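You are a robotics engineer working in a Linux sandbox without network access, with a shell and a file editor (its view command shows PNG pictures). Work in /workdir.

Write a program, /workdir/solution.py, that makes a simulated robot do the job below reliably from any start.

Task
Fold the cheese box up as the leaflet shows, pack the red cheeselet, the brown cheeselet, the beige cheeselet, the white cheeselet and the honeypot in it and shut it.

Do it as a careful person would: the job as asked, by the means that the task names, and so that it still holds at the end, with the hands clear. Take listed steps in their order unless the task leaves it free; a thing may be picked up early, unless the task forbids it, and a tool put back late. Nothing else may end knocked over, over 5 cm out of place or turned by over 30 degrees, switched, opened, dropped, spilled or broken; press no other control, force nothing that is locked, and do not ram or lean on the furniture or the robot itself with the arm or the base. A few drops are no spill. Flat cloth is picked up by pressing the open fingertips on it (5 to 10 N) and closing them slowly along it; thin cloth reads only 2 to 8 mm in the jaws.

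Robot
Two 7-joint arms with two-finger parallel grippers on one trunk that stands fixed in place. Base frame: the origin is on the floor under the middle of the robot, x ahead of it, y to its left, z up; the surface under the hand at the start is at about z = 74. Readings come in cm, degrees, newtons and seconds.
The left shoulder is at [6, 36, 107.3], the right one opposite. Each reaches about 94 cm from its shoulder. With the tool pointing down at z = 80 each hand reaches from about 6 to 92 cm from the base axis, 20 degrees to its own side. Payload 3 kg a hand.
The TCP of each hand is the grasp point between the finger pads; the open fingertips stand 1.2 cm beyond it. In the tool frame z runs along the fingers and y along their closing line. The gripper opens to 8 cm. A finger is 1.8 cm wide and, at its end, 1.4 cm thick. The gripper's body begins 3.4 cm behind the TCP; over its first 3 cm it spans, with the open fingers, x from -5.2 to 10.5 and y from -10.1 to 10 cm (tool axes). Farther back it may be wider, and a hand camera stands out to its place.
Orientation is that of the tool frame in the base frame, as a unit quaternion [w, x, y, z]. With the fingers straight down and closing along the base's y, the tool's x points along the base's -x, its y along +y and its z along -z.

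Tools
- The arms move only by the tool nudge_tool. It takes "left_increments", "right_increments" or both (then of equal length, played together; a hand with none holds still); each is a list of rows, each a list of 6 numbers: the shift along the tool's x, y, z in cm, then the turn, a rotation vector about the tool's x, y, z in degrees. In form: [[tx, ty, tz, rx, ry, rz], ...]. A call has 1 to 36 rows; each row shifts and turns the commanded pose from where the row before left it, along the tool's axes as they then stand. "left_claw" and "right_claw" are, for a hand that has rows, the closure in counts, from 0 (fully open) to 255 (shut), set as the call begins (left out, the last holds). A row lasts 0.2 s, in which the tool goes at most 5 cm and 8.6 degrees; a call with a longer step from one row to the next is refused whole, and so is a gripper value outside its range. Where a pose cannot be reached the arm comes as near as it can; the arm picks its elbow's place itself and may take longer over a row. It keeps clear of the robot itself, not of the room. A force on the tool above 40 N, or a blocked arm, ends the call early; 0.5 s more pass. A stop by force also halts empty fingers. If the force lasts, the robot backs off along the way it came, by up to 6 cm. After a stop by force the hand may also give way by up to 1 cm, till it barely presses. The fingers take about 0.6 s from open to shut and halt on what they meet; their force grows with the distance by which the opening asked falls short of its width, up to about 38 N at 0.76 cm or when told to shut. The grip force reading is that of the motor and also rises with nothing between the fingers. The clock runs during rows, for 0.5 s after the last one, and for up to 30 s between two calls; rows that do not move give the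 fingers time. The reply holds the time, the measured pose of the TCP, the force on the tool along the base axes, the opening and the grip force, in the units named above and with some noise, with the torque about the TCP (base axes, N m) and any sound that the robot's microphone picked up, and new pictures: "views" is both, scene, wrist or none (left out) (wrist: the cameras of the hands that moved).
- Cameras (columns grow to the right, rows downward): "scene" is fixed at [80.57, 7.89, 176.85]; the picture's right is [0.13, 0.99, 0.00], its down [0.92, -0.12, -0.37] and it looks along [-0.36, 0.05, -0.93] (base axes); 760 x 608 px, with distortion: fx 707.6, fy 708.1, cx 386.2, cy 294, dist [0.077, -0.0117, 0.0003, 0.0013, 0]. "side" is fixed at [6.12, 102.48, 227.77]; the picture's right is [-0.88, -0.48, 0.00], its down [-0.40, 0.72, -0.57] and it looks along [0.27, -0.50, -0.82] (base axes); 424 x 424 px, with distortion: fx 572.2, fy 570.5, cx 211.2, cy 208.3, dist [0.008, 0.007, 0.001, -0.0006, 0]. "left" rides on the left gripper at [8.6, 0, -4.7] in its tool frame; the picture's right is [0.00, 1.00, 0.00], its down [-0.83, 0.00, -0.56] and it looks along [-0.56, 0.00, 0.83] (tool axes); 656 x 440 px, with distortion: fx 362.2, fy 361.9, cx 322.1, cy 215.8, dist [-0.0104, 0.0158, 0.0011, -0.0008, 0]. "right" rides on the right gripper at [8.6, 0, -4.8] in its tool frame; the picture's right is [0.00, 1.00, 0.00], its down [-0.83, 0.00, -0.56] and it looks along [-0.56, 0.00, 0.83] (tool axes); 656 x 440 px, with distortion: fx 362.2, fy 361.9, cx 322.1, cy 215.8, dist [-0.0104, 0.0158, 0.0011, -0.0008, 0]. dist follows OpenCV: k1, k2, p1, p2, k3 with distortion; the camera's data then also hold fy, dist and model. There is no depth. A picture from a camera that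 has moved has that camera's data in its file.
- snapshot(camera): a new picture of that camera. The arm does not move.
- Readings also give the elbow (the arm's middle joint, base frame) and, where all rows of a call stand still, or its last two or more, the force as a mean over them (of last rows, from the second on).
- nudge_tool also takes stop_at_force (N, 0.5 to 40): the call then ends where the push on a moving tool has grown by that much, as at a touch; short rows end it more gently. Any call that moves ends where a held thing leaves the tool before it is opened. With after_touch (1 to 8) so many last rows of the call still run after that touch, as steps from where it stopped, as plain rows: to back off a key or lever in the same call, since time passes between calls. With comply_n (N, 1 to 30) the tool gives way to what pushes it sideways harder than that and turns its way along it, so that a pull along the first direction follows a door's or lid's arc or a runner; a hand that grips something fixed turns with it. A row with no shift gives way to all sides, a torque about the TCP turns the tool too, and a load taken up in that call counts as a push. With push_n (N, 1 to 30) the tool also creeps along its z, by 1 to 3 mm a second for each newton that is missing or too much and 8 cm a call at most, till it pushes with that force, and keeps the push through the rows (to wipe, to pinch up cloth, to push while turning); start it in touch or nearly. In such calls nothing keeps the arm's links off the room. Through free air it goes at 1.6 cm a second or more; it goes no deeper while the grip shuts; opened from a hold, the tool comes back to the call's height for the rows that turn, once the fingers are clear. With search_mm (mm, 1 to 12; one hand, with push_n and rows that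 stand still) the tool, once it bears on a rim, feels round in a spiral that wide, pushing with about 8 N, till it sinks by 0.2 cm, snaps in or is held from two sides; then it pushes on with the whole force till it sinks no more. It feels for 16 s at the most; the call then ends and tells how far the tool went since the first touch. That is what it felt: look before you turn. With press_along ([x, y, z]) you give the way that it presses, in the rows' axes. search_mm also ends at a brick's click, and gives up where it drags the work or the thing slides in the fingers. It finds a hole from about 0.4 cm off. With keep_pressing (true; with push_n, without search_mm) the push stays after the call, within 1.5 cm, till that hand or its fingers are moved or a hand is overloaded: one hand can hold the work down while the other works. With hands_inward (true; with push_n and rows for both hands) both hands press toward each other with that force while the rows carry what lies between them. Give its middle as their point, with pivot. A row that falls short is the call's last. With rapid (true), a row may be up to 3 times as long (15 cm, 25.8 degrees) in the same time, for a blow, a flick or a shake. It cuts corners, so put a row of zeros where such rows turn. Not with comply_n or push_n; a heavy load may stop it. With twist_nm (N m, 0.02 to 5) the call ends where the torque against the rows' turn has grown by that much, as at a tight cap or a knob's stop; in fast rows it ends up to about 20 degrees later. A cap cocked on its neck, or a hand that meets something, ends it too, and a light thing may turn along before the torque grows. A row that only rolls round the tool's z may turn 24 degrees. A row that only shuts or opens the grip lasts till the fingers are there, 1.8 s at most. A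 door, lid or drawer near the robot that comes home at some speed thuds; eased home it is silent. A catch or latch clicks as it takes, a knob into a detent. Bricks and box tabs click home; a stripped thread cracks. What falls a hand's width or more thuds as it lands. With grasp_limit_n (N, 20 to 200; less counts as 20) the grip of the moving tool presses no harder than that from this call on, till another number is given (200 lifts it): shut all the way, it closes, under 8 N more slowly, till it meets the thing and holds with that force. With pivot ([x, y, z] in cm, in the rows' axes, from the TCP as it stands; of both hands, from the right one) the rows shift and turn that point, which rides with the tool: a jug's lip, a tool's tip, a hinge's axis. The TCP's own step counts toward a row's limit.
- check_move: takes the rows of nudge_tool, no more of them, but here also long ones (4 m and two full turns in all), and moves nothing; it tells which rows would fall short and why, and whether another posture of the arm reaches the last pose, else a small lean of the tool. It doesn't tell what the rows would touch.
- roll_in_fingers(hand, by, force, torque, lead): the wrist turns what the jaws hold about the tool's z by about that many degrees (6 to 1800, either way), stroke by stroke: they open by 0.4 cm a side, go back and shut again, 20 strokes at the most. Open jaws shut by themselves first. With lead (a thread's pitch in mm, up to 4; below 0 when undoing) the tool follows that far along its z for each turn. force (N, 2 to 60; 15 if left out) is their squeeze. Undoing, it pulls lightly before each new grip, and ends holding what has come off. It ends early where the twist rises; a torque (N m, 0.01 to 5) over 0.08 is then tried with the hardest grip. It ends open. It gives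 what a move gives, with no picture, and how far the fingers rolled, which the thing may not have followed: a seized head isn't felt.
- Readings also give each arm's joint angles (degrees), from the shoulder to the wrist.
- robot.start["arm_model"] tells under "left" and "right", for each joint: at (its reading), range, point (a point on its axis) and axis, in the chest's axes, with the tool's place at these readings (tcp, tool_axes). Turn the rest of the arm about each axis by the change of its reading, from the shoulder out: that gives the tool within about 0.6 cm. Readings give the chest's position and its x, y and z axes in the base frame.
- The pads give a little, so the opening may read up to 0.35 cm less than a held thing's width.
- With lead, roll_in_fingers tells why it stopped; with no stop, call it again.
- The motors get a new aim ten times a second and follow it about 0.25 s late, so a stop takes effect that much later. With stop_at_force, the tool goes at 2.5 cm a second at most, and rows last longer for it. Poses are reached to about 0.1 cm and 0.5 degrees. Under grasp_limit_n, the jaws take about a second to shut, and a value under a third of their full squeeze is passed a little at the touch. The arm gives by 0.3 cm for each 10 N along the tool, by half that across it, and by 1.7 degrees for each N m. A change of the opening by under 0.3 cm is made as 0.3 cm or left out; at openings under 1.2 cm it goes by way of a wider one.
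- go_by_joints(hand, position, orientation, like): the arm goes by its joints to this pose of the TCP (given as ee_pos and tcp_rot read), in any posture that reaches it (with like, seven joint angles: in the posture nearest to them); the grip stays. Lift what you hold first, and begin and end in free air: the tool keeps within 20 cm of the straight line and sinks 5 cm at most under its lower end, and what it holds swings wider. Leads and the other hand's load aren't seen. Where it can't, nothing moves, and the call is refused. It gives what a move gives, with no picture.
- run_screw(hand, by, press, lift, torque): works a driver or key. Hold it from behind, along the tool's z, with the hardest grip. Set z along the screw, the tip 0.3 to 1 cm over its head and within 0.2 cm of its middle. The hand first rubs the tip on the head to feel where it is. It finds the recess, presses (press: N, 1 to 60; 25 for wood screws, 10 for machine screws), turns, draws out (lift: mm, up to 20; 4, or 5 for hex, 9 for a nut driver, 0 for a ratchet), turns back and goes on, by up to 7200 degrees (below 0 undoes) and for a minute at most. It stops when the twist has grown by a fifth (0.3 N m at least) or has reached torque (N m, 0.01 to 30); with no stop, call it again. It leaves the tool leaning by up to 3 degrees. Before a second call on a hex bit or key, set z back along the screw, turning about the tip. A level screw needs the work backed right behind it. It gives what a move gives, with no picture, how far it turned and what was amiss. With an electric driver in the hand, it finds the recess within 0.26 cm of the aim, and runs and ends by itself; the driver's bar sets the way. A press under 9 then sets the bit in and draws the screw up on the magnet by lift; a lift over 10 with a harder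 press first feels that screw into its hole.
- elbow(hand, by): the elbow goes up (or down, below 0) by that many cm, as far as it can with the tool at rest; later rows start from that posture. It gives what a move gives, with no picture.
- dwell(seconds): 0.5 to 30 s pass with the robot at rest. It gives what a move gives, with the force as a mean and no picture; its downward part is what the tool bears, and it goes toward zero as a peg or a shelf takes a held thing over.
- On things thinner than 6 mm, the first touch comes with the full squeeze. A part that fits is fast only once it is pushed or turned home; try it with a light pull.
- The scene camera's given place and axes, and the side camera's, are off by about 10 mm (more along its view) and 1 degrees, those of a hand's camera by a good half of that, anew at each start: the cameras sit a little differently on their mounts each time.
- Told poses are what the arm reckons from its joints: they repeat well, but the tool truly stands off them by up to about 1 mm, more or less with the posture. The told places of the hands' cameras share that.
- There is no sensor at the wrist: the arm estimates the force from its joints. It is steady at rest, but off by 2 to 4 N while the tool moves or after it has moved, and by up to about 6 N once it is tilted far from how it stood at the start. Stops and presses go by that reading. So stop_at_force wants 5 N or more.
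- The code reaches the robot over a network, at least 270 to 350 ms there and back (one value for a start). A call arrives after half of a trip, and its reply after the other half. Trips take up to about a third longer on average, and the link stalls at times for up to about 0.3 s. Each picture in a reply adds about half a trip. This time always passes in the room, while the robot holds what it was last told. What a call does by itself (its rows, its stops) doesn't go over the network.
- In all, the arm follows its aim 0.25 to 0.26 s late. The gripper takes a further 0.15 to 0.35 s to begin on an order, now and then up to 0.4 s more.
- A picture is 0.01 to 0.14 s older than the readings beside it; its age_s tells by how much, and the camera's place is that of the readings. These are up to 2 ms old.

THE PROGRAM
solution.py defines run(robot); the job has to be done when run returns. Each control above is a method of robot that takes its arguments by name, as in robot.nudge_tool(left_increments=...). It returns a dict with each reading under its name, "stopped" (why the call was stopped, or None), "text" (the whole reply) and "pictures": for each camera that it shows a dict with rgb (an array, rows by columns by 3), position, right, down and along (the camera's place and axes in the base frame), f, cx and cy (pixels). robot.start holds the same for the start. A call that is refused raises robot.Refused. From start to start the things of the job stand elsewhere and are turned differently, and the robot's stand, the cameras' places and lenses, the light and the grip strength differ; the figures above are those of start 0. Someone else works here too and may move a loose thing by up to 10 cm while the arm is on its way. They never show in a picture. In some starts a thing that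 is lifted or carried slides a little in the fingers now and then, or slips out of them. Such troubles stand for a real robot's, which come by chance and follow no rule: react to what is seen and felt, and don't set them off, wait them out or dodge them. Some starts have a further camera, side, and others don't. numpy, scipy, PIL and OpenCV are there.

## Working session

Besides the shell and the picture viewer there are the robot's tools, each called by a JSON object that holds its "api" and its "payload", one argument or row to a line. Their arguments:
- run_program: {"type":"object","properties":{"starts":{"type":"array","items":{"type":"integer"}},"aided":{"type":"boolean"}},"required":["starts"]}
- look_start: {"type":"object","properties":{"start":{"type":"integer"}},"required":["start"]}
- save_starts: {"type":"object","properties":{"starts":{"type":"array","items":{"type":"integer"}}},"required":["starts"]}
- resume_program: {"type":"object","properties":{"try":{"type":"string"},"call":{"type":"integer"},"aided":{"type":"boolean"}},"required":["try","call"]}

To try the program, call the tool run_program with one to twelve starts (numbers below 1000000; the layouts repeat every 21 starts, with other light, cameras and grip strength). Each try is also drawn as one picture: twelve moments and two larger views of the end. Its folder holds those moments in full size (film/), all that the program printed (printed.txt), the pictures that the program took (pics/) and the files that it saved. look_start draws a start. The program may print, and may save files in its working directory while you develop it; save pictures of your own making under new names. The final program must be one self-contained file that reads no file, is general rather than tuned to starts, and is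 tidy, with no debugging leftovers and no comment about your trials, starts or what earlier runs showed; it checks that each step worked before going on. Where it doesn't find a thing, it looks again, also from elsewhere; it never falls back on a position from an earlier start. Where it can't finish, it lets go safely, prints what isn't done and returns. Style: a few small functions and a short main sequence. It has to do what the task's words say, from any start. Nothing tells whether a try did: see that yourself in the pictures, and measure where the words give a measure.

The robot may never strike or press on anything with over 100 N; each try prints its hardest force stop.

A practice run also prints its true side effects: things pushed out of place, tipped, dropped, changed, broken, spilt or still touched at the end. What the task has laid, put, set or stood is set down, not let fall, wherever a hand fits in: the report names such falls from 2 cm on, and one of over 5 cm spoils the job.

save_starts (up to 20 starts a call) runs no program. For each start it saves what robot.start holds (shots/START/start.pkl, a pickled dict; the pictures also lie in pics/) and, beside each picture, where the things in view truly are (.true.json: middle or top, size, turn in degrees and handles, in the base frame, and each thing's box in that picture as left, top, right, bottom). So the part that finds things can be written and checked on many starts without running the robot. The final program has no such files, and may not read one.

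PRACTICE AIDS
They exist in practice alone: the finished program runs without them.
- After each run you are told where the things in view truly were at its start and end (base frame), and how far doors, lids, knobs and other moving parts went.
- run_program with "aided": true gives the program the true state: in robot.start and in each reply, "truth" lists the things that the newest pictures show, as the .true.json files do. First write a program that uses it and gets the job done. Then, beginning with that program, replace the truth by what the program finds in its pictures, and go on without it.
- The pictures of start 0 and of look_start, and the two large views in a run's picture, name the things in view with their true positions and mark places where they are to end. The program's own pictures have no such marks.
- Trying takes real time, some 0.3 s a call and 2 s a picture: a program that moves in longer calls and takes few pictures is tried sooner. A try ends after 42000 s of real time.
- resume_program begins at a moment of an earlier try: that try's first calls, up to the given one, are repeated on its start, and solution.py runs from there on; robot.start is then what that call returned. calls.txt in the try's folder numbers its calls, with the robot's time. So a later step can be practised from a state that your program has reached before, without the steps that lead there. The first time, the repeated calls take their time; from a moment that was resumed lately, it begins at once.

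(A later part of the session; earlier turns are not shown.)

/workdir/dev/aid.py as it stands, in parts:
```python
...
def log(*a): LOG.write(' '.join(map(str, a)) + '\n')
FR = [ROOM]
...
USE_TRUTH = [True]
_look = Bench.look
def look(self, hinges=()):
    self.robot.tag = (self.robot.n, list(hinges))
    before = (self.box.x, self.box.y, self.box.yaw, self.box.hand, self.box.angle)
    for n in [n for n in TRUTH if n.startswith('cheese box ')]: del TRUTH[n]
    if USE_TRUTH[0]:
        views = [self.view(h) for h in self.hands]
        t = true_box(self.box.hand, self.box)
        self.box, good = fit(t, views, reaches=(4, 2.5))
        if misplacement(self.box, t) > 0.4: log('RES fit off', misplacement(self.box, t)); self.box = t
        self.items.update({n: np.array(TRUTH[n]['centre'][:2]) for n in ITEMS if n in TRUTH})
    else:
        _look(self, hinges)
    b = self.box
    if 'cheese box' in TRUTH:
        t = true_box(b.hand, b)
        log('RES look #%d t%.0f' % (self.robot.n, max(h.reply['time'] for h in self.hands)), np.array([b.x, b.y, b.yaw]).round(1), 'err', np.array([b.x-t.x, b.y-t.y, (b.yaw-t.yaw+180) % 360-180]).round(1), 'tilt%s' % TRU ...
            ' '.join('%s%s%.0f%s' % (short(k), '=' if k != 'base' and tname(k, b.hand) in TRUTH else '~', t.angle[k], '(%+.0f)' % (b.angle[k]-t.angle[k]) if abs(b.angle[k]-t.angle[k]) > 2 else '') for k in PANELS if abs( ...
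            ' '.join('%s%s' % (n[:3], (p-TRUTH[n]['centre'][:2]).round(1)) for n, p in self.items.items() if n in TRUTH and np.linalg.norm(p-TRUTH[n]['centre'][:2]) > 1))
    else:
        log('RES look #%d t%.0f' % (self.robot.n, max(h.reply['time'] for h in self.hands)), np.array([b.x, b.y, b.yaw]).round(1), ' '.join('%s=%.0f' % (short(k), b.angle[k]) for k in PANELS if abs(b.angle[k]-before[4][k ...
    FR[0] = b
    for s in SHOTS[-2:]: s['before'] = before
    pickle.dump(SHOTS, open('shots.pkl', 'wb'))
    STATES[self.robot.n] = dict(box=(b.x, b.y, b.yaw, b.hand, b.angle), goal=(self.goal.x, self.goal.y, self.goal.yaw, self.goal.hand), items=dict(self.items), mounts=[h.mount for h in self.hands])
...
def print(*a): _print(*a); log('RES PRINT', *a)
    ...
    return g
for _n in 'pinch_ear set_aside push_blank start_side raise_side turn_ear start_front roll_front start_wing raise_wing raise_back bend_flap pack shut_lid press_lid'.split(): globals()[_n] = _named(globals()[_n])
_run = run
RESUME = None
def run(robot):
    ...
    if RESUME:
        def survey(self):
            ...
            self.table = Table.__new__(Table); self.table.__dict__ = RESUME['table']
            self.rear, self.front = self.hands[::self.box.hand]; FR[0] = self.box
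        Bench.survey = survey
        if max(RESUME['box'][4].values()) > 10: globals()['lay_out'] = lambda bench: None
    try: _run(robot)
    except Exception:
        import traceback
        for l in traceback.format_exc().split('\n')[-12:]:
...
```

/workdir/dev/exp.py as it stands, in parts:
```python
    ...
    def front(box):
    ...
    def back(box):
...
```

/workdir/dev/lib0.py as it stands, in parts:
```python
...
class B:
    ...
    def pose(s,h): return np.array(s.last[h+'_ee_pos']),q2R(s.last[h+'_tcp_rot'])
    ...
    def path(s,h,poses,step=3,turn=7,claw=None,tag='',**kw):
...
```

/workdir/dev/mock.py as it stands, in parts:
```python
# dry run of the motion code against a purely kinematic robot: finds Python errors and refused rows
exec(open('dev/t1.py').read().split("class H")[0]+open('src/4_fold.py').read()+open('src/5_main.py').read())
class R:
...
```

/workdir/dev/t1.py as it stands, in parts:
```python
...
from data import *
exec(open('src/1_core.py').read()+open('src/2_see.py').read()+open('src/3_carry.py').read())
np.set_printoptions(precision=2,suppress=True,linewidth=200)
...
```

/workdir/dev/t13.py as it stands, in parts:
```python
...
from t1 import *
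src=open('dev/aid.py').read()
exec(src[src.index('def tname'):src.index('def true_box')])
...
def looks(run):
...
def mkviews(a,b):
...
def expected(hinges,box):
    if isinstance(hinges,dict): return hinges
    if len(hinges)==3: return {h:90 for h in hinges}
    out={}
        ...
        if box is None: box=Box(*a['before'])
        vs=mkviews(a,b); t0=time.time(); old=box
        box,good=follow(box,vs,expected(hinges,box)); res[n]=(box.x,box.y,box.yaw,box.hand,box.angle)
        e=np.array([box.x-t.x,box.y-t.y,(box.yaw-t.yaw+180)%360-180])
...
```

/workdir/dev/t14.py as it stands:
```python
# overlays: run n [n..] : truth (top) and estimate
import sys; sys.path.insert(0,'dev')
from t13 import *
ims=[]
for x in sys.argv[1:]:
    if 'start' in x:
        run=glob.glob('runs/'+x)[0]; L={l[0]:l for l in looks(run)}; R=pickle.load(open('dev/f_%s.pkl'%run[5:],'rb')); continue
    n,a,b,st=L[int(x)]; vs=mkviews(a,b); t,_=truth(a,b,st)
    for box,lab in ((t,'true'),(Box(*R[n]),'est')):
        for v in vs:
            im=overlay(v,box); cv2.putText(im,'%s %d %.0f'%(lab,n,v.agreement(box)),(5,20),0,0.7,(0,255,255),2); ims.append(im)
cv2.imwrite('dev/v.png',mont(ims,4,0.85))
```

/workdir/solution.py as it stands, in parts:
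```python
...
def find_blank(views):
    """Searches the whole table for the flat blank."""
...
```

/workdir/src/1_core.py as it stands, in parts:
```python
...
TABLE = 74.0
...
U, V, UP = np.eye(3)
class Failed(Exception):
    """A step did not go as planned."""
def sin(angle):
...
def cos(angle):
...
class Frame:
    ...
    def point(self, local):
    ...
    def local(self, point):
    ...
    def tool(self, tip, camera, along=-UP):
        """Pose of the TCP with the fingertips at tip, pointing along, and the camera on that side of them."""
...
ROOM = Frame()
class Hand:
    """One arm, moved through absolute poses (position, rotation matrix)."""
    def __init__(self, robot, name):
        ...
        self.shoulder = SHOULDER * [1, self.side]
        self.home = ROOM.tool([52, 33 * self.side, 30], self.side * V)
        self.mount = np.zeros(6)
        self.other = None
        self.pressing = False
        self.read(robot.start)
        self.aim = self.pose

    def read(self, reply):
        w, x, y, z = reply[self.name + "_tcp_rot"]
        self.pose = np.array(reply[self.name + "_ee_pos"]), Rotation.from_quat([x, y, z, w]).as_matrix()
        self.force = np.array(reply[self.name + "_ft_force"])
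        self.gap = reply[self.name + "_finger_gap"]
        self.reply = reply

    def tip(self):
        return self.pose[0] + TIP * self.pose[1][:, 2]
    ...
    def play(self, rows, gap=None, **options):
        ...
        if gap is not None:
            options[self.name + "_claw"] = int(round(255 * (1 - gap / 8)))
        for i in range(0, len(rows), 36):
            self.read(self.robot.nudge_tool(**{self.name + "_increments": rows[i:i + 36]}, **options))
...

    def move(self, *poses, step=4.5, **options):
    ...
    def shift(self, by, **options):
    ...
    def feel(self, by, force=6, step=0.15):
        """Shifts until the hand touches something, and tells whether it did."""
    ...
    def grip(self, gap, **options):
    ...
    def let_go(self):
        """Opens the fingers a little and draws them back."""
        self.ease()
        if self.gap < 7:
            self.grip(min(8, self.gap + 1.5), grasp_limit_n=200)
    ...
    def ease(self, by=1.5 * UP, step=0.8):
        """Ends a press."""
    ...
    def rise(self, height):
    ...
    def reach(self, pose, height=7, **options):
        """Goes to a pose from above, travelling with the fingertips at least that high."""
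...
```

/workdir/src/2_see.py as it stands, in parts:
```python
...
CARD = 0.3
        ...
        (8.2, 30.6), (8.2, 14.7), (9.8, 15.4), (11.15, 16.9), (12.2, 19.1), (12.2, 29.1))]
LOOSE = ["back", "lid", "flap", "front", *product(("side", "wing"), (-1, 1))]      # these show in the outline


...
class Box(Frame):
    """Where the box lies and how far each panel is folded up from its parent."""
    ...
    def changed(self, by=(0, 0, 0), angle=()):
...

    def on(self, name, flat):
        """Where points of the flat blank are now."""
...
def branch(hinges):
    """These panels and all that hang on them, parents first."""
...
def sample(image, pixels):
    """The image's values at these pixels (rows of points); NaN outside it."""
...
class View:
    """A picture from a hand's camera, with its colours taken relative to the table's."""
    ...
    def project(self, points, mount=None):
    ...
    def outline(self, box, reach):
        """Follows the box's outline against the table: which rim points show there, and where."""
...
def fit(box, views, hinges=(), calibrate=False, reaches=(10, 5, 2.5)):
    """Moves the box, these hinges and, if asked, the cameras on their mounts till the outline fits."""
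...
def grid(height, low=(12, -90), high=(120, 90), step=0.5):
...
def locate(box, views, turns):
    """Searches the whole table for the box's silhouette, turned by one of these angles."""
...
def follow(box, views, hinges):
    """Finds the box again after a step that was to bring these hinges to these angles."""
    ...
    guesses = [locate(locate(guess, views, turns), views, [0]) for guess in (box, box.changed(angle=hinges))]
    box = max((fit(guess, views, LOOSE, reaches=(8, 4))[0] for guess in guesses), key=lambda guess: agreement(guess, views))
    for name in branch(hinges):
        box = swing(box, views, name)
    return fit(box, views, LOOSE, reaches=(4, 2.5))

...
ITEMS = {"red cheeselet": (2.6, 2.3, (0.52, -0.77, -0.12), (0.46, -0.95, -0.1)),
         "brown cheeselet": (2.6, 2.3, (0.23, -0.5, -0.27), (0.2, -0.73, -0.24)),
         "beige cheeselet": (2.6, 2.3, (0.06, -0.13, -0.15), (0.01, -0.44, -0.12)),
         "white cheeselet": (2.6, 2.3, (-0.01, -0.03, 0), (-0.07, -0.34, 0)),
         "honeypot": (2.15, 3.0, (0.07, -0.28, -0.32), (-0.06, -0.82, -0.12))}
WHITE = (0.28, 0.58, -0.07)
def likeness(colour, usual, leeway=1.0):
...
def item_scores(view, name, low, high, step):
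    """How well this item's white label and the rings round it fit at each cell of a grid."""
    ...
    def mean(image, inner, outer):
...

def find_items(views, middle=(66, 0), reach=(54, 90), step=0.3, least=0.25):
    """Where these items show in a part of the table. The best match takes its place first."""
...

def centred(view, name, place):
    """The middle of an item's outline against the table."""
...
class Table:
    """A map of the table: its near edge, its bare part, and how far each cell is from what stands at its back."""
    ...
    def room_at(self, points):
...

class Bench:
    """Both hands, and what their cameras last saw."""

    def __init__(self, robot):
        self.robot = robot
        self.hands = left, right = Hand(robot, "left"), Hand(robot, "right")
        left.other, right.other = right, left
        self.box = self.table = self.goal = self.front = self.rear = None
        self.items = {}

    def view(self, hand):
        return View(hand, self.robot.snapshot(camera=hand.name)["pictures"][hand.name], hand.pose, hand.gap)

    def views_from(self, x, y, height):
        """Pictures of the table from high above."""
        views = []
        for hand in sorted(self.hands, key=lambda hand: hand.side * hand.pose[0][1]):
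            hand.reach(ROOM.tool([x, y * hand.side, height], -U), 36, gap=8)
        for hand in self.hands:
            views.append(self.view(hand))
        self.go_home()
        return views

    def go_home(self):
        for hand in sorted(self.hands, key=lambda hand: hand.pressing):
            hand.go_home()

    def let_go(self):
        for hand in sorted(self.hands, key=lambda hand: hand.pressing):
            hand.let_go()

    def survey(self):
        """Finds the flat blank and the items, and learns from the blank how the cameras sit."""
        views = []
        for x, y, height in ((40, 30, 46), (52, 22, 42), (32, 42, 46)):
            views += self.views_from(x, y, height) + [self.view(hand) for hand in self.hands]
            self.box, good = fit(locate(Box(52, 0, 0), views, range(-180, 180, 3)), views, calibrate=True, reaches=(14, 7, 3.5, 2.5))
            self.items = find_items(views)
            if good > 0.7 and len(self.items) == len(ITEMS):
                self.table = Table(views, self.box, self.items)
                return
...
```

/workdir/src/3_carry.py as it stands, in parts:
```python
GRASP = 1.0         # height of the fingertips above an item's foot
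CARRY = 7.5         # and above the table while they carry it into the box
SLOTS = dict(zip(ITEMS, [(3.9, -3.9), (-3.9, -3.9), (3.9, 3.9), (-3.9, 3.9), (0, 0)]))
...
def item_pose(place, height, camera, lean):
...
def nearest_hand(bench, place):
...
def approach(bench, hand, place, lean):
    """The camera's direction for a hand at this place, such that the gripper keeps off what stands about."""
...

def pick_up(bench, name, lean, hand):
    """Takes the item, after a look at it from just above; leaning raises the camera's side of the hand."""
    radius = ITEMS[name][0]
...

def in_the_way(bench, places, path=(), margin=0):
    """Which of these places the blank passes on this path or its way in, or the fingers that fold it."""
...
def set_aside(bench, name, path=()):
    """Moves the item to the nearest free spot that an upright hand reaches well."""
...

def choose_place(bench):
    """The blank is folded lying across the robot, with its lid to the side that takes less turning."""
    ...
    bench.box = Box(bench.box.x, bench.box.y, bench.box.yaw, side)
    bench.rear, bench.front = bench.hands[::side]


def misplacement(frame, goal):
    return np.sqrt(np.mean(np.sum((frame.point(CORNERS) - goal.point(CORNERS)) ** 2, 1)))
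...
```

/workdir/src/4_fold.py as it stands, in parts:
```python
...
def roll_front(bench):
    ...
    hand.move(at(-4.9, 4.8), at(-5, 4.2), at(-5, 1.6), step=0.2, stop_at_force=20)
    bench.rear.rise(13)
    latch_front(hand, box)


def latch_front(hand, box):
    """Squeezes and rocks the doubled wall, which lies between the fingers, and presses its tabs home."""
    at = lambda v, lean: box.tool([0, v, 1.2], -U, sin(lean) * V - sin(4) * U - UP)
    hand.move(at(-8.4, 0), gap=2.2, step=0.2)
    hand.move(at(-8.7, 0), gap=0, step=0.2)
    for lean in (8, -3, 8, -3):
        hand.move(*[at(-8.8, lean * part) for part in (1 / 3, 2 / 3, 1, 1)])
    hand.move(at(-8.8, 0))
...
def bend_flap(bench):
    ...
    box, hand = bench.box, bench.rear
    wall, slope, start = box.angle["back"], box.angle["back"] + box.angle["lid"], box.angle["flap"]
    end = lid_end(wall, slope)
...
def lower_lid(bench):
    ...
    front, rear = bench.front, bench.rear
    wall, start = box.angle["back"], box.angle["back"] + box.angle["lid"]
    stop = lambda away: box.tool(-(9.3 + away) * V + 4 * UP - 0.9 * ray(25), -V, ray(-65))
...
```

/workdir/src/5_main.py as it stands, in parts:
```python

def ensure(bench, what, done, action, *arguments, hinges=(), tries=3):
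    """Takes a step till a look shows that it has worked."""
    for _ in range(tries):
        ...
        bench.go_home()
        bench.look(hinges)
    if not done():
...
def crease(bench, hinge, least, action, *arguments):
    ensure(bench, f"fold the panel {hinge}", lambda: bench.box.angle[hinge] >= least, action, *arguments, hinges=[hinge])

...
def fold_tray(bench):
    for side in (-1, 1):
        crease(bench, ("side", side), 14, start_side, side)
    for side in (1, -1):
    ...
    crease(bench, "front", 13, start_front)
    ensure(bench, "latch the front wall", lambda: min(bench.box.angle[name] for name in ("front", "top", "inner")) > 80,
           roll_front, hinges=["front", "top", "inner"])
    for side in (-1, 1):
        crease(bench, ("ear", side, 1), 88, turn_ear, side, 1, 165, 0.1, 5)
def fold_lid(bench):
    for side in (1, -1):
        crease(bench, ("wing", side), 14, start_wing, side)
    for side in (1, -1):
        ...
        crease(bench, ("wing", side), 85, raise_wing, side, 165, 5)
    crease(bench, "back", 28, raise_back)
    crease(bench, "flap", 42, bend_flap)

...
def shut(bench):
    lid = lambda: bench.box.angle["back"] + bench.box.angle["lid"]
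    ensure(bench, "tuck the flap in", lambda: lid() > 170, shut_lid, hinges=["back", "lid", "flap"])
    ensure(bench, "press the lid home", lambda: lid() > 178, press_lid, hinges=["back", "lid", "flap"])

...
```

View /workdir/dev/v.png

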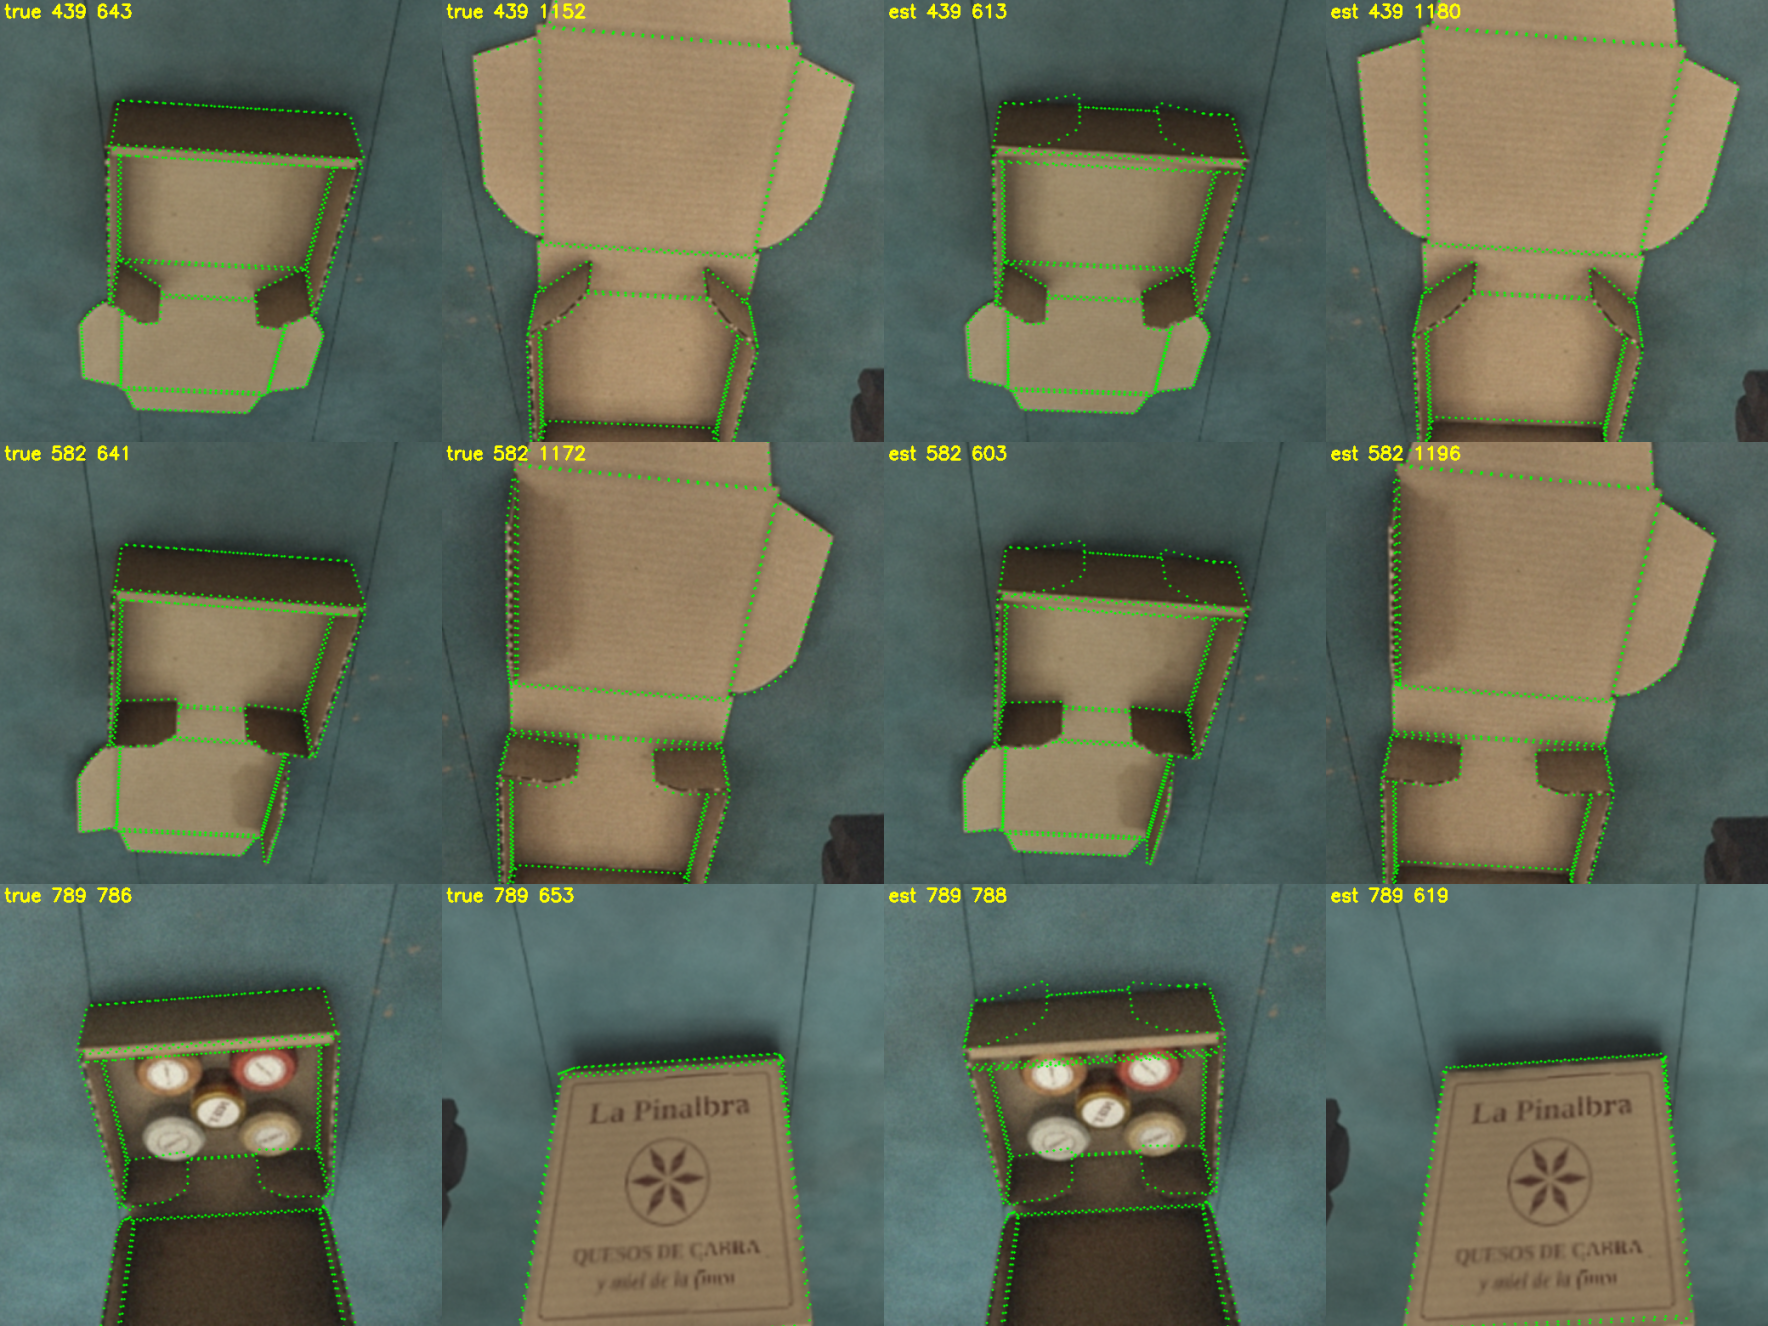

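```bash
cd /workdir && cat > dev/t15.py <<'E'
# item scores inside the box
import sys; sys.path.insert(0,'dev')
from t13 import *
for run in sorted(glob.glob('runs/076_*')):
    L=looks(run); print('==',run); seen=0
    for n,a,b,st in L:
        box=Box(*st['box'])
        inb=[k for k,p in st['items'].items() if np.abs(box.local([*p,0])[:2]).max()<7]
        if len(inb)<=seen or box.angle['flap']<40: continue
        seen=len(inb); vs=mkviews(a,b); mid=box.origin[:2]; out=[]
        found=find_items(vs,mid,9,0.2,least=0.0)
        cells=grid(0,mid-9,mid+9,0.2)[...,:2]
        for k in inb:
            sc=[item_scores(v,k,mid-9,mid+9,0.2)[np.linalg.norm(cells-st['items'][k],axis=-1)<1].max() for v in vs]
            out.append('%s %.2f/%.2f%s'%(k[:3],*sc,'' if k in found and np.linalg.norm(found[k]-st['items'][k])<1 else '!'))
        print(n,' '.join(out), np.array([box.local([*st['items'][inb[-1]],0])[:2]]).round(1))
E
python3 dev/t15.py
```

```text
== runs/076_start0
676 red 0.40/0.18 [[ 4.2 -4. ]]
698 bro 0.59/0.53 red 0.39/0.20 [[ 4.1 -4. ]]
719 bro 0.59/0.54 bei 0.51/0.55 red 0.39/0.31 [[ 4.1 -4. ]]
737 bro 0.59/0.65 bei 0.51/0.58 red 0.39/0.34 whi 0.38/0.61 [[-3.9  4. ]]
755 bro 0.61/0.77 bei 0.55/0.57 red 0.41/0.52 whi 0.44/0.59 hon 0.06/0.05 [[ 0.  -0.3]]
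== runs/076_start17
650 red 0.46/0.52 [[ 4. -4.]]
668 bro 0.70/0.70 red 0.44/0.51 [[ 4. -4.]]
686 bei 0.53/0.55 bro 0.69/0.69 red 0.60/0.51 [[ 4. -4.]]
707 bei 0.53/0.55 whi 0.64/0.65 bro 0.84/0.69 red 0.59/0.51 [[ 4. -4.]]
760 bei 0.52/0.54 whi 0.59/0.67 bro 0.82/0.61 red 0.62/0.48 hon 0.09/0.05 [[-0.1  0.1]]
== runs/076_start19
652 red 0.43/0.48 [[ 4.  -4.1]]
691 bro 0.59/0.73 red 0.45/0.52 [[ 4. -4.]]
712 bei 0.50/0.57 bro 0.59/0.74 red 0.44/0.61 [[ 4. -4.]]
748 bei 0.51/0.58 whi 0.41/0.63 bro 0.59/0.82 red 0.39/0.58 [[ 4.  -4.1]]
766 bei 0.51/0.50! whi 0.43/0.63! hon 0.08/0.05 bro 0.57/0.84 red 0.42/0.71 [[ 4. -4.]]
== runs/076_start3
655 red 0.40/0.55 [[ 3.9 -3.8]]
673 red 0.40/0.54 bro 0.62/0.67 [[-3.5 -3.8]]
705 bei 0.60/0.58 red 0.62/0.51 bro 0.64/0.68 [[-3.5 -3.8]]
740 bei 0.58/0.56 whi 0.68/0.56 red 0.63/0.52 bro 0.80/0.68 [[-3.5 -3.7]]
758 bei 0.60/0.56 whi 0.68/0.57 red 0.70/0.51 hon 0.09/0.05 bro 0.83/0.63 [[-3.5 -3.8]]
== runs/076_start4
659 red 0.33/0.50 [[ 3.8 -3.9]]
677 red 0.28/0.51 bro 0.68/0.72 [[-3.8 -3.9]]
695 bei 0.56/0.57 red 0.46/0.50 bro 0.67/0.71 [[-3.8 -3.9]]
716 whi 0.64/0.64 bei 0.57/0.57 red 0.47/0.47 bro 0.83/0.72 [[-3.8 -3.9]]
737 whi 0.61/0.69 bei 0.49/0.55 red 0.60/0.46 bro 0.86/0.64 hon 0.10/0.06 [[0.1 0.1]]
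== runs/076_start5
674 red 0.47/0.52 [[ 4.  -3.9]]
692 red 0.46/0.51 bro 0.72/0.68 [[-3.8 -4. ]]
710 bei 0.53/0.55 red 0.59/0.53 bro 0.72/0.69 [[-3.9 -4. ]]
732 bei 0.53/0.55 whi 0.65/0.58 red 0.60/0.53 bro 0.82/0.67 [[-3.9 -4.1]]
753 bei 0.48/0.54 whi 0.59/0.63 red 0.67/0.53 hon 0.08/0.06 bro 0.84/0.62 [[-3.9 -4. ]]
```

```bash
cd /workdir && python3 - <<'E'
s=open('src/2_see.py').read()
s=s.replace('''LOOSE = ["back", "lid", "flap", "front", *product(("side", "wing"), (-1, 1))]      # these show in the outline
''','''ROLLED = dict.fromkeys(["front", "top", "inner", ("ear", -1, -1), ("ear", 1, -1)], 90.0)
SHUT = {"back": 88.0, "lid": 92.0, "flap": 88.0}
''')
s=s.replace('''    def on(self, name, flat):''','''    def loose(self):
        """The hinges that can still give, and whose angles show in the outline."""
        return branch(["back"]) + ([] if self.angle["inner"] > 45 else ["front", ("side", -1), ("side", 1)])

    def slope(self):
        return self.angle["back"] + self.angle["lid"]

    def on(self, name, flat):''')
s=s.replace('''fit(guess, views, LOOSE, reaches=(8, 4))''','''fit(guess, views, guess.loose(), reaches=(8, 4))''').replace("fit(box, views, LOOSE, reaches=(4, 2.5))","fit(box, views, box.loose(), reaches=(4, 2.5))")

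a=s.index('def find_items('); b=s.index('def centred(')
s=s[:a]+'''def find_items(views, last, middle=(66, 0), reach=(54, 90), step=0.3):
    """Where the items show in a part of the table, each near its last place if it has one. The best match chooses first."""
    low, high = np.subtract(middle, reach), np.add(middle, reach)
    cells, found = grid(0, low, high, step)[..., :2], {}
    scores = {name: np.max([item_scores(view, name, low, high, step) for view in views], 0).clip(0) for name in ITEMS}
    scores["white cheeselet"] **= 2     # it has to match well, since a corner of paper resembles it
    for name, place in last.items():
        scores[name][np.linalg.norm(cells - place, axis=-1) > 13] = 0
    while scores:
        name = max(scores, key=lambda name: scores[name].max())
        score = scores.pop(name)
        if score.max() > 0.25:
            found[name] = cells.reshape(-1, 2)[score.argmax()]
            for rest in scores.values():
                rest[np.linalg.norm(cells - found[name], axis=-1) < 4] = 0
    return found


def label_shows(views, place, height):
    """Whether the white label of an item shows at this place."""
    cells = grid(height, place - 1.2, place + 1.25, 0.1)
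    return np.mean([likeness(sample(view.colour, view.project(cells)), WHITE, [1, 1.5, 1]) for view in views])


'''+s[b:]

a=s.index('class Bench:')
s=s[:a]+'''class Bench:
    """Both hands, and what their cameras last saw."""

    def __init__(self, robot):
        self.robot = robot
        self.hands = left, right = Hand(robot, "left"), Hand(robot, "right")
        left.other, right.other = right, left
        self.box = self.table = self.goal = self.front = self.rear = self.views = None
        self.items = {}

    def view(self, hand):
        reply = self.robot.snapshot(camera=hand.name)
        hand.listen(reply)
        return View(hand, reply["pictures"][hand.name], hand.pose, hand.gap)

    def views_from(self, x, y, height):
        """Pictures of the table from high above, and then from the usual viewpoints."""
        for hand in sorted(self.hands, key=lambda hand: hand.side * hand.pose[0][1]):
            hand.reach(ROOM.tool([x, y * hand.side, height], -U), 36, gap=8)
        views = [self.view(hand) for hand in self.hands]
        self.go_home()
        return views + [self.view(hand) for hand in self.hands]

    def go_home(self):
        for hand in sorted(self.hands, key=lambda hand: hand.pressing):
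            hand.go_home()

    def let_go(self):
        for hand in sorted(self.hands, key=lambda hand: hand.pressing):
            hand.let_go()

    def survey(self):
        """Finds the flat blank and the items, and learns from the blank how the cameras sit."""
        views = []
        for viewpoint in VIEWPOINTS:
            views += self.views_from(*viewpoint)
            blank = locate(Box(52, 0, 0), views, range(-180, 180, 3))
            self.box, good = fit(blank, views, calibrate=True, reaches=(14, 7, 3.5, 2.5))
            self.items = find_items(views, {})
            if good > 0.7 and len(self.items) == len(ITEMS):
                self.table = Table(views, self.box, self.items)
                return
        raise Failed("the box and the five items were not all found")

    def note(self, found):
        self.items.update({name: place for name, place in found.items() if self.table.room_at(place[None])[0] > 2})

    def search(self, name):
        """Looks all over the table for an item that is not near its last place."""
        others = {other: place for other, place in self.items.items() if other != name}
        self.go_home()
        for viewpoint in VIEWPOINTS:
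            found = find_items(self.views_from(*viewpoint), others)
            if name in found:
                return self.note(found)

    def look(self, hinges):
        """Finds the box and the items again. If the box does not fit, all its hinges are measured, also from above."""
        self.views = [self.view(hand) for hand in self.hands]
        box, good = follow(self.box, self.views, hinges)
        if good < 0.6:
            box, good = follow(self.box, self.views_from(*VIEWPOINTS[0]), {name: box.angle[name] for name in box.loose()})
        if good < 0.45:
            raise Failed("the box was not found again")
        self.box = box
        self.note(find_items(self.views, self.items))
'''
s=s.replace('''class Bench:
''','''VIEWPOINTS = (40, 30, 46), (52, 22, 42), (32, 42, 46)


class Bench:
''')
open('src/2_see.py','w').write(s)

s=open('src/1_core.py').read()
s=s.replace('''        self.home = ROOM.tool([52, 33 * self.side, 30], self.side * V)
        self.mount = np.zeros(6)
        self.other = None
        self.pressing = False
        self.read(robot.start)
        self.aim = self.pose
''','''        self.mount = np.zeros(6)
        self.other = None
        self.pressing = self.shut = self.heard_click = False
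        self.set_home(52)
        self.read(robot.start)
        self.aim = self.pose

    def set_home(self, x):
        self.home = ROOM.tool([x, 33 * self.side, 30], self.side * V)

    def listen(self, reply):
        self.heard_click |= "click" in reply["text"]
''')
s=s.replace('''        self.reply = reply
''','''        self.reply = reply
        self.listen(reply)
''')
s=s.replace('''            options[self.name + "_claw"] = int(round(255 * (1 - gap / 8)))
''','''            options[self.name + "_claw"], self.shut = int(round(255 * (1 - gap / 8))), gap == 0
''')
s=s.replace('''        """Opens the fingers a little and draws them back."""
        self.ease()
''','''        """Sets down an item that is still held, opens the fingers a little and draws them back."""
        self.ease()
        if self.shut and self.gap > 3.5:
            self.feel((TABLE + 0.8 - self.tip()[2]) * UP, step=0.4)
''')
open('src/1_core.py','w').write(s)
E
cat > dev/t15.py <<'E'
import sys; sys.path.insert(0,'dev')
from t13 import *
for run in sorted(glob.glob('runs/076_*')):
    L=looks(run); yes={k:[] for k in ITEMS}; no={k:[] for k in ITEMS}
    for n,a,b,st in L:
        box=Box(*st['box'])
        if box.angle['flap']<40 or box.slope()>60 or a['tag'][1]==["back", "lid", "flap"]: continue
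        vs=mkviews(a,b)
        for k,p in st['items'].items():
            (yes if np.abs(box.local([*p,0])[:2]).max()<7 else no)[k].append(label_shows(vs,box.point([*SLOTS[k],0])[:2],ITEMS[k][1]+CARD))
    print(run,' '.join('%s %.2f/%.2f'%(k[:3],min(yes[k]),max(no[k])) for k in ITEMS))
E
python3 dev/t15.py; python3 dev/t1.py 2>&1 | tail -3
```

```text
runs/076_start0 red 0.79/0.08 bro 0.86/0.12 bei 0.90/0.16 whi 0.89/0.21 hon 0.85/0.21
runs/076_start17 red 0.80/0.06 bro 0.84/0.10 bei 0.88/0.06 whi 0.96/0.08 hon 0.88/0.11
runs/076_start19 red 0.78/0.04 bro 0.82/0.08 bei 0.82/0.08 whi 0.93/0.12 hon 0.86/0.14
runs/076_start3 red 0.80/0.08 bro 0.72/0.12 bei 0.84/0.07 whi 0.97/0.09 hon 0.85/0.14
runs/076_start4 red 0.80/0.07 bro 0.82/0.10 bei 0.89/0.06 whi 0.95/0.07 hon 0.89/0.12
runs/076_start5 red 0.80/0.07 bro 0.84/0.10 bei 0.89/0.06 whi 0.96/0.07 hon 0.83/0.11
    b=find_blank(vs); t1=time.time()
      ^^^^^^^^^^
NameError: name 'find_blank' is not defined
```

```bash
cd /workdir && python3 - <<'E'
s=open('src/2_see.py').read()
s=s.replace('''WHITE, [1, 1.5, 1]) for view in views])
''','''WHITE, [1, 1.5, 1]) for view in views]) > 0.45
''')
open('src/2_see.py','w').write(s)

s=open('src/3_carry.py').read()
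a=s.index('def pick_up('); b=s.index('def in_the_way(')
s=s[:a]+'''def pick_up(bench, hand, name, lean):
    """Takes the item, after a look at it from just above; leaning raises the camera's side of the hand."""
    last = bench.items[name]
    camera = approach(bench, hand, last, lean)
    hand.reach(item_pose(last, 12, camera, lean), 22, gap=8)
    view = bench.view(hand)
    found = find_items([view], bench.items, last, 16, 0.2)
    if name not in found:
        bench.search(name)
    bench.note(found)
    if name not in found or np.linalg.norm(found[name] - last) > 3:
        raise Failed(f"the {name} is no longer where it was")
    hand.move(item_pose(centred(view, name, found[name]), 4.5, camera, lean))
    if hand.feel((GRASP - 4.5) * UP, force=8, step=0.5):
        raise Failed(f"the fingers did not get down beside the {name}")
    hand.grip(0, grasp_limit_n=20)
    if abs(hand.gap - 2 * ITEMS[name][0]) > 0.7:
        raise Failed(f"the fingers missed the {name}")


def carry(bench, hand, name, lift, way, pose):
    """Lifts the held item, takes it through the poses of the way, and lets go of it once it stands at the last pose."""
    try:
        hand.shift(lift * UP, step=1.5)
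        hand.move(*way, (pose[0] + lift * UP, pose[1]), step=2.5)
        hand.move((pose[0] + 1.5 * UP, pose[1]), step=1, stop_at_force=10)
        hand.feel(-1.6 * UP)
    finally:
        bench.items[name] = hand.tip()[:2]
    if abs(hand.gap - 2 * ITEMS[name][0]) > 0.7:
        raise Failed(f"the {name} slipped out")
    hand.grip(2 * ITEMS[name][0] + 0.7, grasp_limit_n=200)
    hand.shift(3 * UP, step=1)


'''+s[b:]
a=s.index('    pick_up(bench, name, lean, hand)\n    pose = item_pose(spot'); b=s.index('def choose_place(')
s=s[:a]+'''    pick_up(bench, hand, name, lean)
    carry(bench, hand, name, 4, [], item_pose(spot, GRASP, approach(bench, hand, spot, lean), lean))


def packed(bench, name):
    return label_shows(bench.views, bench.box.point([*SLOTS[name], 0])[:2], CARD + ITEMS[name][1])


def pack(bench, name):
    """Carries the item low, round the raised lid, and sets it down in its slot."""
    box, place = bench.box, bench.items[name]
    hand = nearest_hand(bench, place)
    if np.linalg.norm(place - hand.shoulder) > 76:
        return set_aside(bench, name)
    slot, outward = np.array([*SLOTS[name], 0]), hand.side * box.hand
    camera = outward * np.sign(slot[1]) * slot / np.linalg.norm(slot) if slot.any() else outward * V
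    lean = 4 if camera @ slot >= 0 else 0
    at = lambda u, v, camera, height=GRASP + LIFT: box.tool([u, v, height], camera, sin(lean) * camera - cos(lean) * UP)
    pick_up(bench, hand, name, lean)
    u, v, _ = box.local(hand.tip())
    side, near, way = -1 if u < -10 else 1, np.clip(u, -21, 21), []
    if v > 3:
        way = [(at(near, v, V)[0], hand.aim[1]), at(near, v, outward * V), at(near, v, side * U),
               at(15 * side, v, side * U), at(15 * side, 3, side * U)]
    carry(bench, hand, name, LIFT, way, at(*slot[:2], camera, GRASP + CARD))
    hand.rise(24)


'''+s[b:]
s=s.replace('''CARRY = 7.5         # and above the table while they carry it into the box''','''LIFT = 6.5          # how far it is lifted to clear the walls''')
s=s.replace('''    bench.rear, bench.front = bench.hands[::side]
''','''    bench.rear, bench.front = bench.hands[::side]
    for hand in bench.hands:
        hand.set_home(x)
''')
open('src/3_carry.py','w').write(s)

s=open('src/4_fold.py').read()
s=s.replace('''    bench.rear.rise(13)
    latch_front(hand, box)


def latch_front(hand, box):''','''    bench.rear.rise(13)
    latch_front(hand, box)


def latch_again(bench):
    bench.front.reach(bench.box.tool([0, -8.6, 7], -U), gap=4)
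    bench.front.shift(-5.4 * UP, step=0.5, stop_at_force=12)
    latch_front(bench.front, bench.box)


def latch_front(hand, box):''')
s=s.replace('''wall, slope, start = box.angle["back"], box.angle["back"] + box.angle["lid"], box.angle["flap"]''','''wall, slope, start = box.angle["back"], box.slope(), box.angle["flap"]''')
s=s.replace('''wall, start = box.angle["back"], box.angle["back"] + box.angle["lid"]''','''wall, start = box.angle["back"], box.slope()''')
open('src/4_fold.py','w').write(s)

s=open('src/5_main.py').read()
s=s.replace("hinges=(), tries=3):\n    \"\"\"Takes a step till a look shows that it has worked.\"\"\"","hinges=(), tries=3):\n    \"\"\"Takes a step till a look shows that it has worked. It is to bring the hinges to the given angles.\"\"\"")
s=s.replace("bench.look(hinges)","bench.look(dict(hinges))")
s=s.replace("action, *arguments, hinges=[hinge])","action, *arguments,\n           hinges={hinge: least + 5})")
s=s.replace('''    ensure(bench, "latch the front wall", lambda: min(bench.box.angle[name] for name in ("front", "top", "inner")) > 80,
           roll_front, hinges=["front", "top", "inner"])
''','''    angle = lambda name: bench.box.angle[name]
    for hand in bench.hands:
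        hand.heard_click = False
    ensure(bench, "roll the front wall over", lambda: angle("front") > 80 and angle("top") + angle("inner") > 140, roll_front, hinges=ROLLED)
    bench.box = bench.box.changed(angle=ROLLED)
    ensure(bench, "click the tabs home", lambda: any(hand.heard_click for hand in bench.hands), latch_again)
''')
s=s.replace('("side", side), 14, start_side','("side", side), 11, start_side').replace('("wing", side), 14, start_wing','("wing", side), 12, start_wing').replace('"back", 28,','"back", 25,').replace('"flap", 42,','"flap", 36,')
s=s.replace('''    lid = lambda: bench.box.angle["back"] + bench.box.angle["lid"]
    ensure(bench, "tuck the flap in", lambda: lid() > 170, shut_lid, hinges=["back", "lid", "flap"])
    ensure(bench, "press the lid home", lambda: lid() > 178, press_lid, hinges=["back", "lid", "flap"])''','''    ensure(bench, "tuck the flap in", lambda: bench.box.slope() > 171, shut_lid, hinges=SHUT)
    ensure(bench, "press the lid home", lambda: bench.box.slope() > 178, press_lid, hinges=SHUT)''')
open('src/5_main.py','w').write(s)

s=open('dev/aid.py').read()
s=s.replace("self.robot.tag = (self.robot.n, list(hinges))","self.robot.tag = (self.robot.n, dict(hinges))")
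s=s.replace("        views = [self.view(h) for h in self.hands]\n        t = true_box","        views = self.views = [self.view(h) for h in self.hands]\n        t = true_box")
s=s.replace("'pinch_ear set_aside","'latch_again pinch_ear set_aside")
s=s.replace("            self.rear, self.front = self.hands[::self.box.hand]; FR[0] = self.box\n","""            self.rear, self.front = self.hands[::self.box.hand]; FR[0] = self.box
            for h in self.hands: h.set_home(self.goal.x)
            self.views = [self.view(h) for h in self.hands]
""")
s=s.replace("globals()['lay_out'] = lambda bench: None\n","globals()['lay_out'] = lambda bench: None\n        if RESUME['box'][4]['inner'] > 60 and RESUME['box'][4]['ear', 1, 1] > 80: globals()['fold_tray'] = lambda bench: None\n        if RESUME['box'][4]['lid'] > 20: globals()['fold_lid'] = globals()['fill'] = lambda bench: None\n")
s=s.replace("_look = Bench.look\n","""_look = Bench.look
_follow = follow
def follow(*a):
    r = _follow(*a)
    if r[1] < 0.8: log('RES quality %.2f' % r[1])
    return r
""")
open('dev/aid.py','w').write(s)

s=open('dev/t1.py').read()
s=s.replace("b=find_blank(vs)","b=locate(Box(52,0,0),vs,range(-180,180,3))")
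open('dev/t1.py','w').write(s)
s=open('dev/t13.py').read()
s=s.replace("    if len(hinges)==3: return {h:90 for h in hinges}","    if len(hinges)==3: return ROLLED if 'top' in hinges else SHUT")
s=s.replace("res[n]=(box.x","res[n]=(box.x").replace("        vs=mkviews(a,b); t0","        if box.angle['front']>80 and box.angle['top']+box.angle['inner']>140: box=box.changed(angle=ROLLED)\n        vs=mkviews(a,b); t0")
open('dev/t13.py','w').write(s)
E
export OMP_NUM_THREADS=1; python3 dev/t1.py; dev/build aid; cat dev/mock.py | head -70
```

```text
066_start1 [ 73.5   0.  168. ] err [-0.04  0.   -0.29] 0.99 [-0.09 -0.38  1.3  -0.11  0.16 -0.46] [-0.22  0.19  0.56 -0.33  0.52 -0.05] 3.4 0.9
066_start8 [  66.   14. -174.] err [-0.09  0.08  0.02] 0.98 [-0.14 -0.48  0.41  0.37 -0.18  0.04] [-0.04 -0.36 -0.78  0.18  0.74 -0.08] 3.8 1.1
067_start0 [51.  12.5 36. ] err [-0.03  0.03 -0.2 ] 1.00 [ 0.14 -0.38 -0.26 -0.7   0.37  0.77] [ 0.04  0.34 -1.1   0.41 -0.54  0.43] 3.9 1.2
067_start12 [64.  24.5 96. ] err [-0.18 -0.02 -0.21] 0.99 [ 0.06 -0.18 -0.2  -0.32  0.39  0.31] [ 0.25  0.97 -0.28 -0.54 -0.34  0.05] 4.0 1.2
067_start16 [ 58. -16. -33.] err [-0.07 -0.01  0.12] 0.99 [-0.08 -0.25  0.08 -0.36  0.34  0.8 ] [ 0.47 -0.32  0.03  0.15  0.19  0.57] 3.0 0.7
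067_start17 [ 66.   9. 165.] err [ 0.03 -0.07  0.42] 0.98 [-0.51  0.41  1.4   0.03  0.8   0.33] [-0.54 -0.23  0.94 -0.24  0.08 -0.41] 2.5 0.8
067_start19 [63.5 23.  51. ] err [-0.2  -0.03 -0.26] 0.97 [ 0.03 -0.45  0.6  -0.27  0.13 -0.76] [ 0.29  0.5   0.07 -0.47  0.07  0.12] 2.6 0.7
067_start2 [62. -8. 99.] err [ 0.05 -0.07 -0.41] 0.97 [-0.12  0.02  0.31 -0.    0.75 -0.83] [ 0.25 -0.85  0.32 -0.21  0.07  0.36] 3.5 0.7
# dry run of the motion code against a purely kinematic robot: finds Python errors and refused rows
exec(open('dev/t1.py').read().split("class H")[0]+open('src/4_fold.py').read()+open('src/5_main.py').read())
class R:
    class Refused(Exception): pass
    def __init__(s): s.p={n:ROOM.tool([52,33*k,30],k*V) for n,k in(('left',1),('right',-1))}; s.gap=dict(left=8,right=8); s.n=s.t=0; s.thick=1; s.start=s.rep()
    def rep(s,stop=None):
        r=dict(stopped=stop,text='heard: click',time=s.t); s.n+=1
        for n,(p,a) in s.p.items():
            x,y,z,w=Rotation.from_matrix(a).as_quat(); r.update({n+'_ee_pos':p,n+'_tcp_rot':[w,x,y,z],n+'_ft_force':[0,0,0],n+'_finger_gap':s.gap[n]})
        return r
    def nudge_tool(s,**o):
        for n in s.p:
            rows=o.get(n+'_increments')
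            if rows is None: continue
            assert 0<len(rows)<=36
            if n+'_claw' in o: s.gap[n]=max(8-o[n+'_claw']*8/255,s.thick); assert 0<=o[n+'_claw']<=255
            p,a=s.p[n]
            for r in rows:
                assert np.linalg.norm(r[:3])<5 and np.linalg.norm(r[3:])<8.6,r
                p=p+a@r[:3]; a=a@turn(r[3:],1); s.t+=0.2
            s.p[n]=p,a
        f=sys._getframe(2)
        return s.rep("touch" if f.f_code.co_name=='feel' and s.thick<2 and not (f.f_back.f_code.co_name=="touch_table" and f.f_locals['step']>0.1) else None)
    def dwell(s,seconds): s.t+=seconds; return s.rep()
    def go_by_joints(s,**o): return s.rep()
td,b,it=list(pickle.load(open('dev/maps.pkl','rb')).values())[5]
for yaw in (0,180):
    r=R(); B=Bench(r); B.table=Table.__new__(Table); B.table.__dict__=td; B.box=Box(50,0,yaw); B.items=dict(it); choose_place(B)
    B.view=lambda h:None; find_items=lambda *a,**o:dict(B.items); centred=lambda v,n,p:p
    for f,a,ang in [(start_side,(-1,),{('side',-1):20}),(start_side,(1,),{('side',1):20}),(raise_side,(1,160,5),{}),(turn_ear,(1,1),{}),(start_front,(),{'front':26}),(roll_front,(),{}),(start_wing,(1,),{('wing',1):22}),(raise_wing,(1,165,3),{}),(pinch_ear,(1,),{}),(raise_back,(),{'back':34}),(bend_flap,(),{'flap':51}),(shut_lid,(),{}),(press_lid,(),{}),(pack,('red cheeselet',),{}),(pack,('white cheeselet',),{})]:
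        r.thick=5.1 if f is pack else 1
        f(B,*a); B.go_home(); B.box=B.box.changed(angle=ang)
    B.let_go(); print(r.n,r.t)
```

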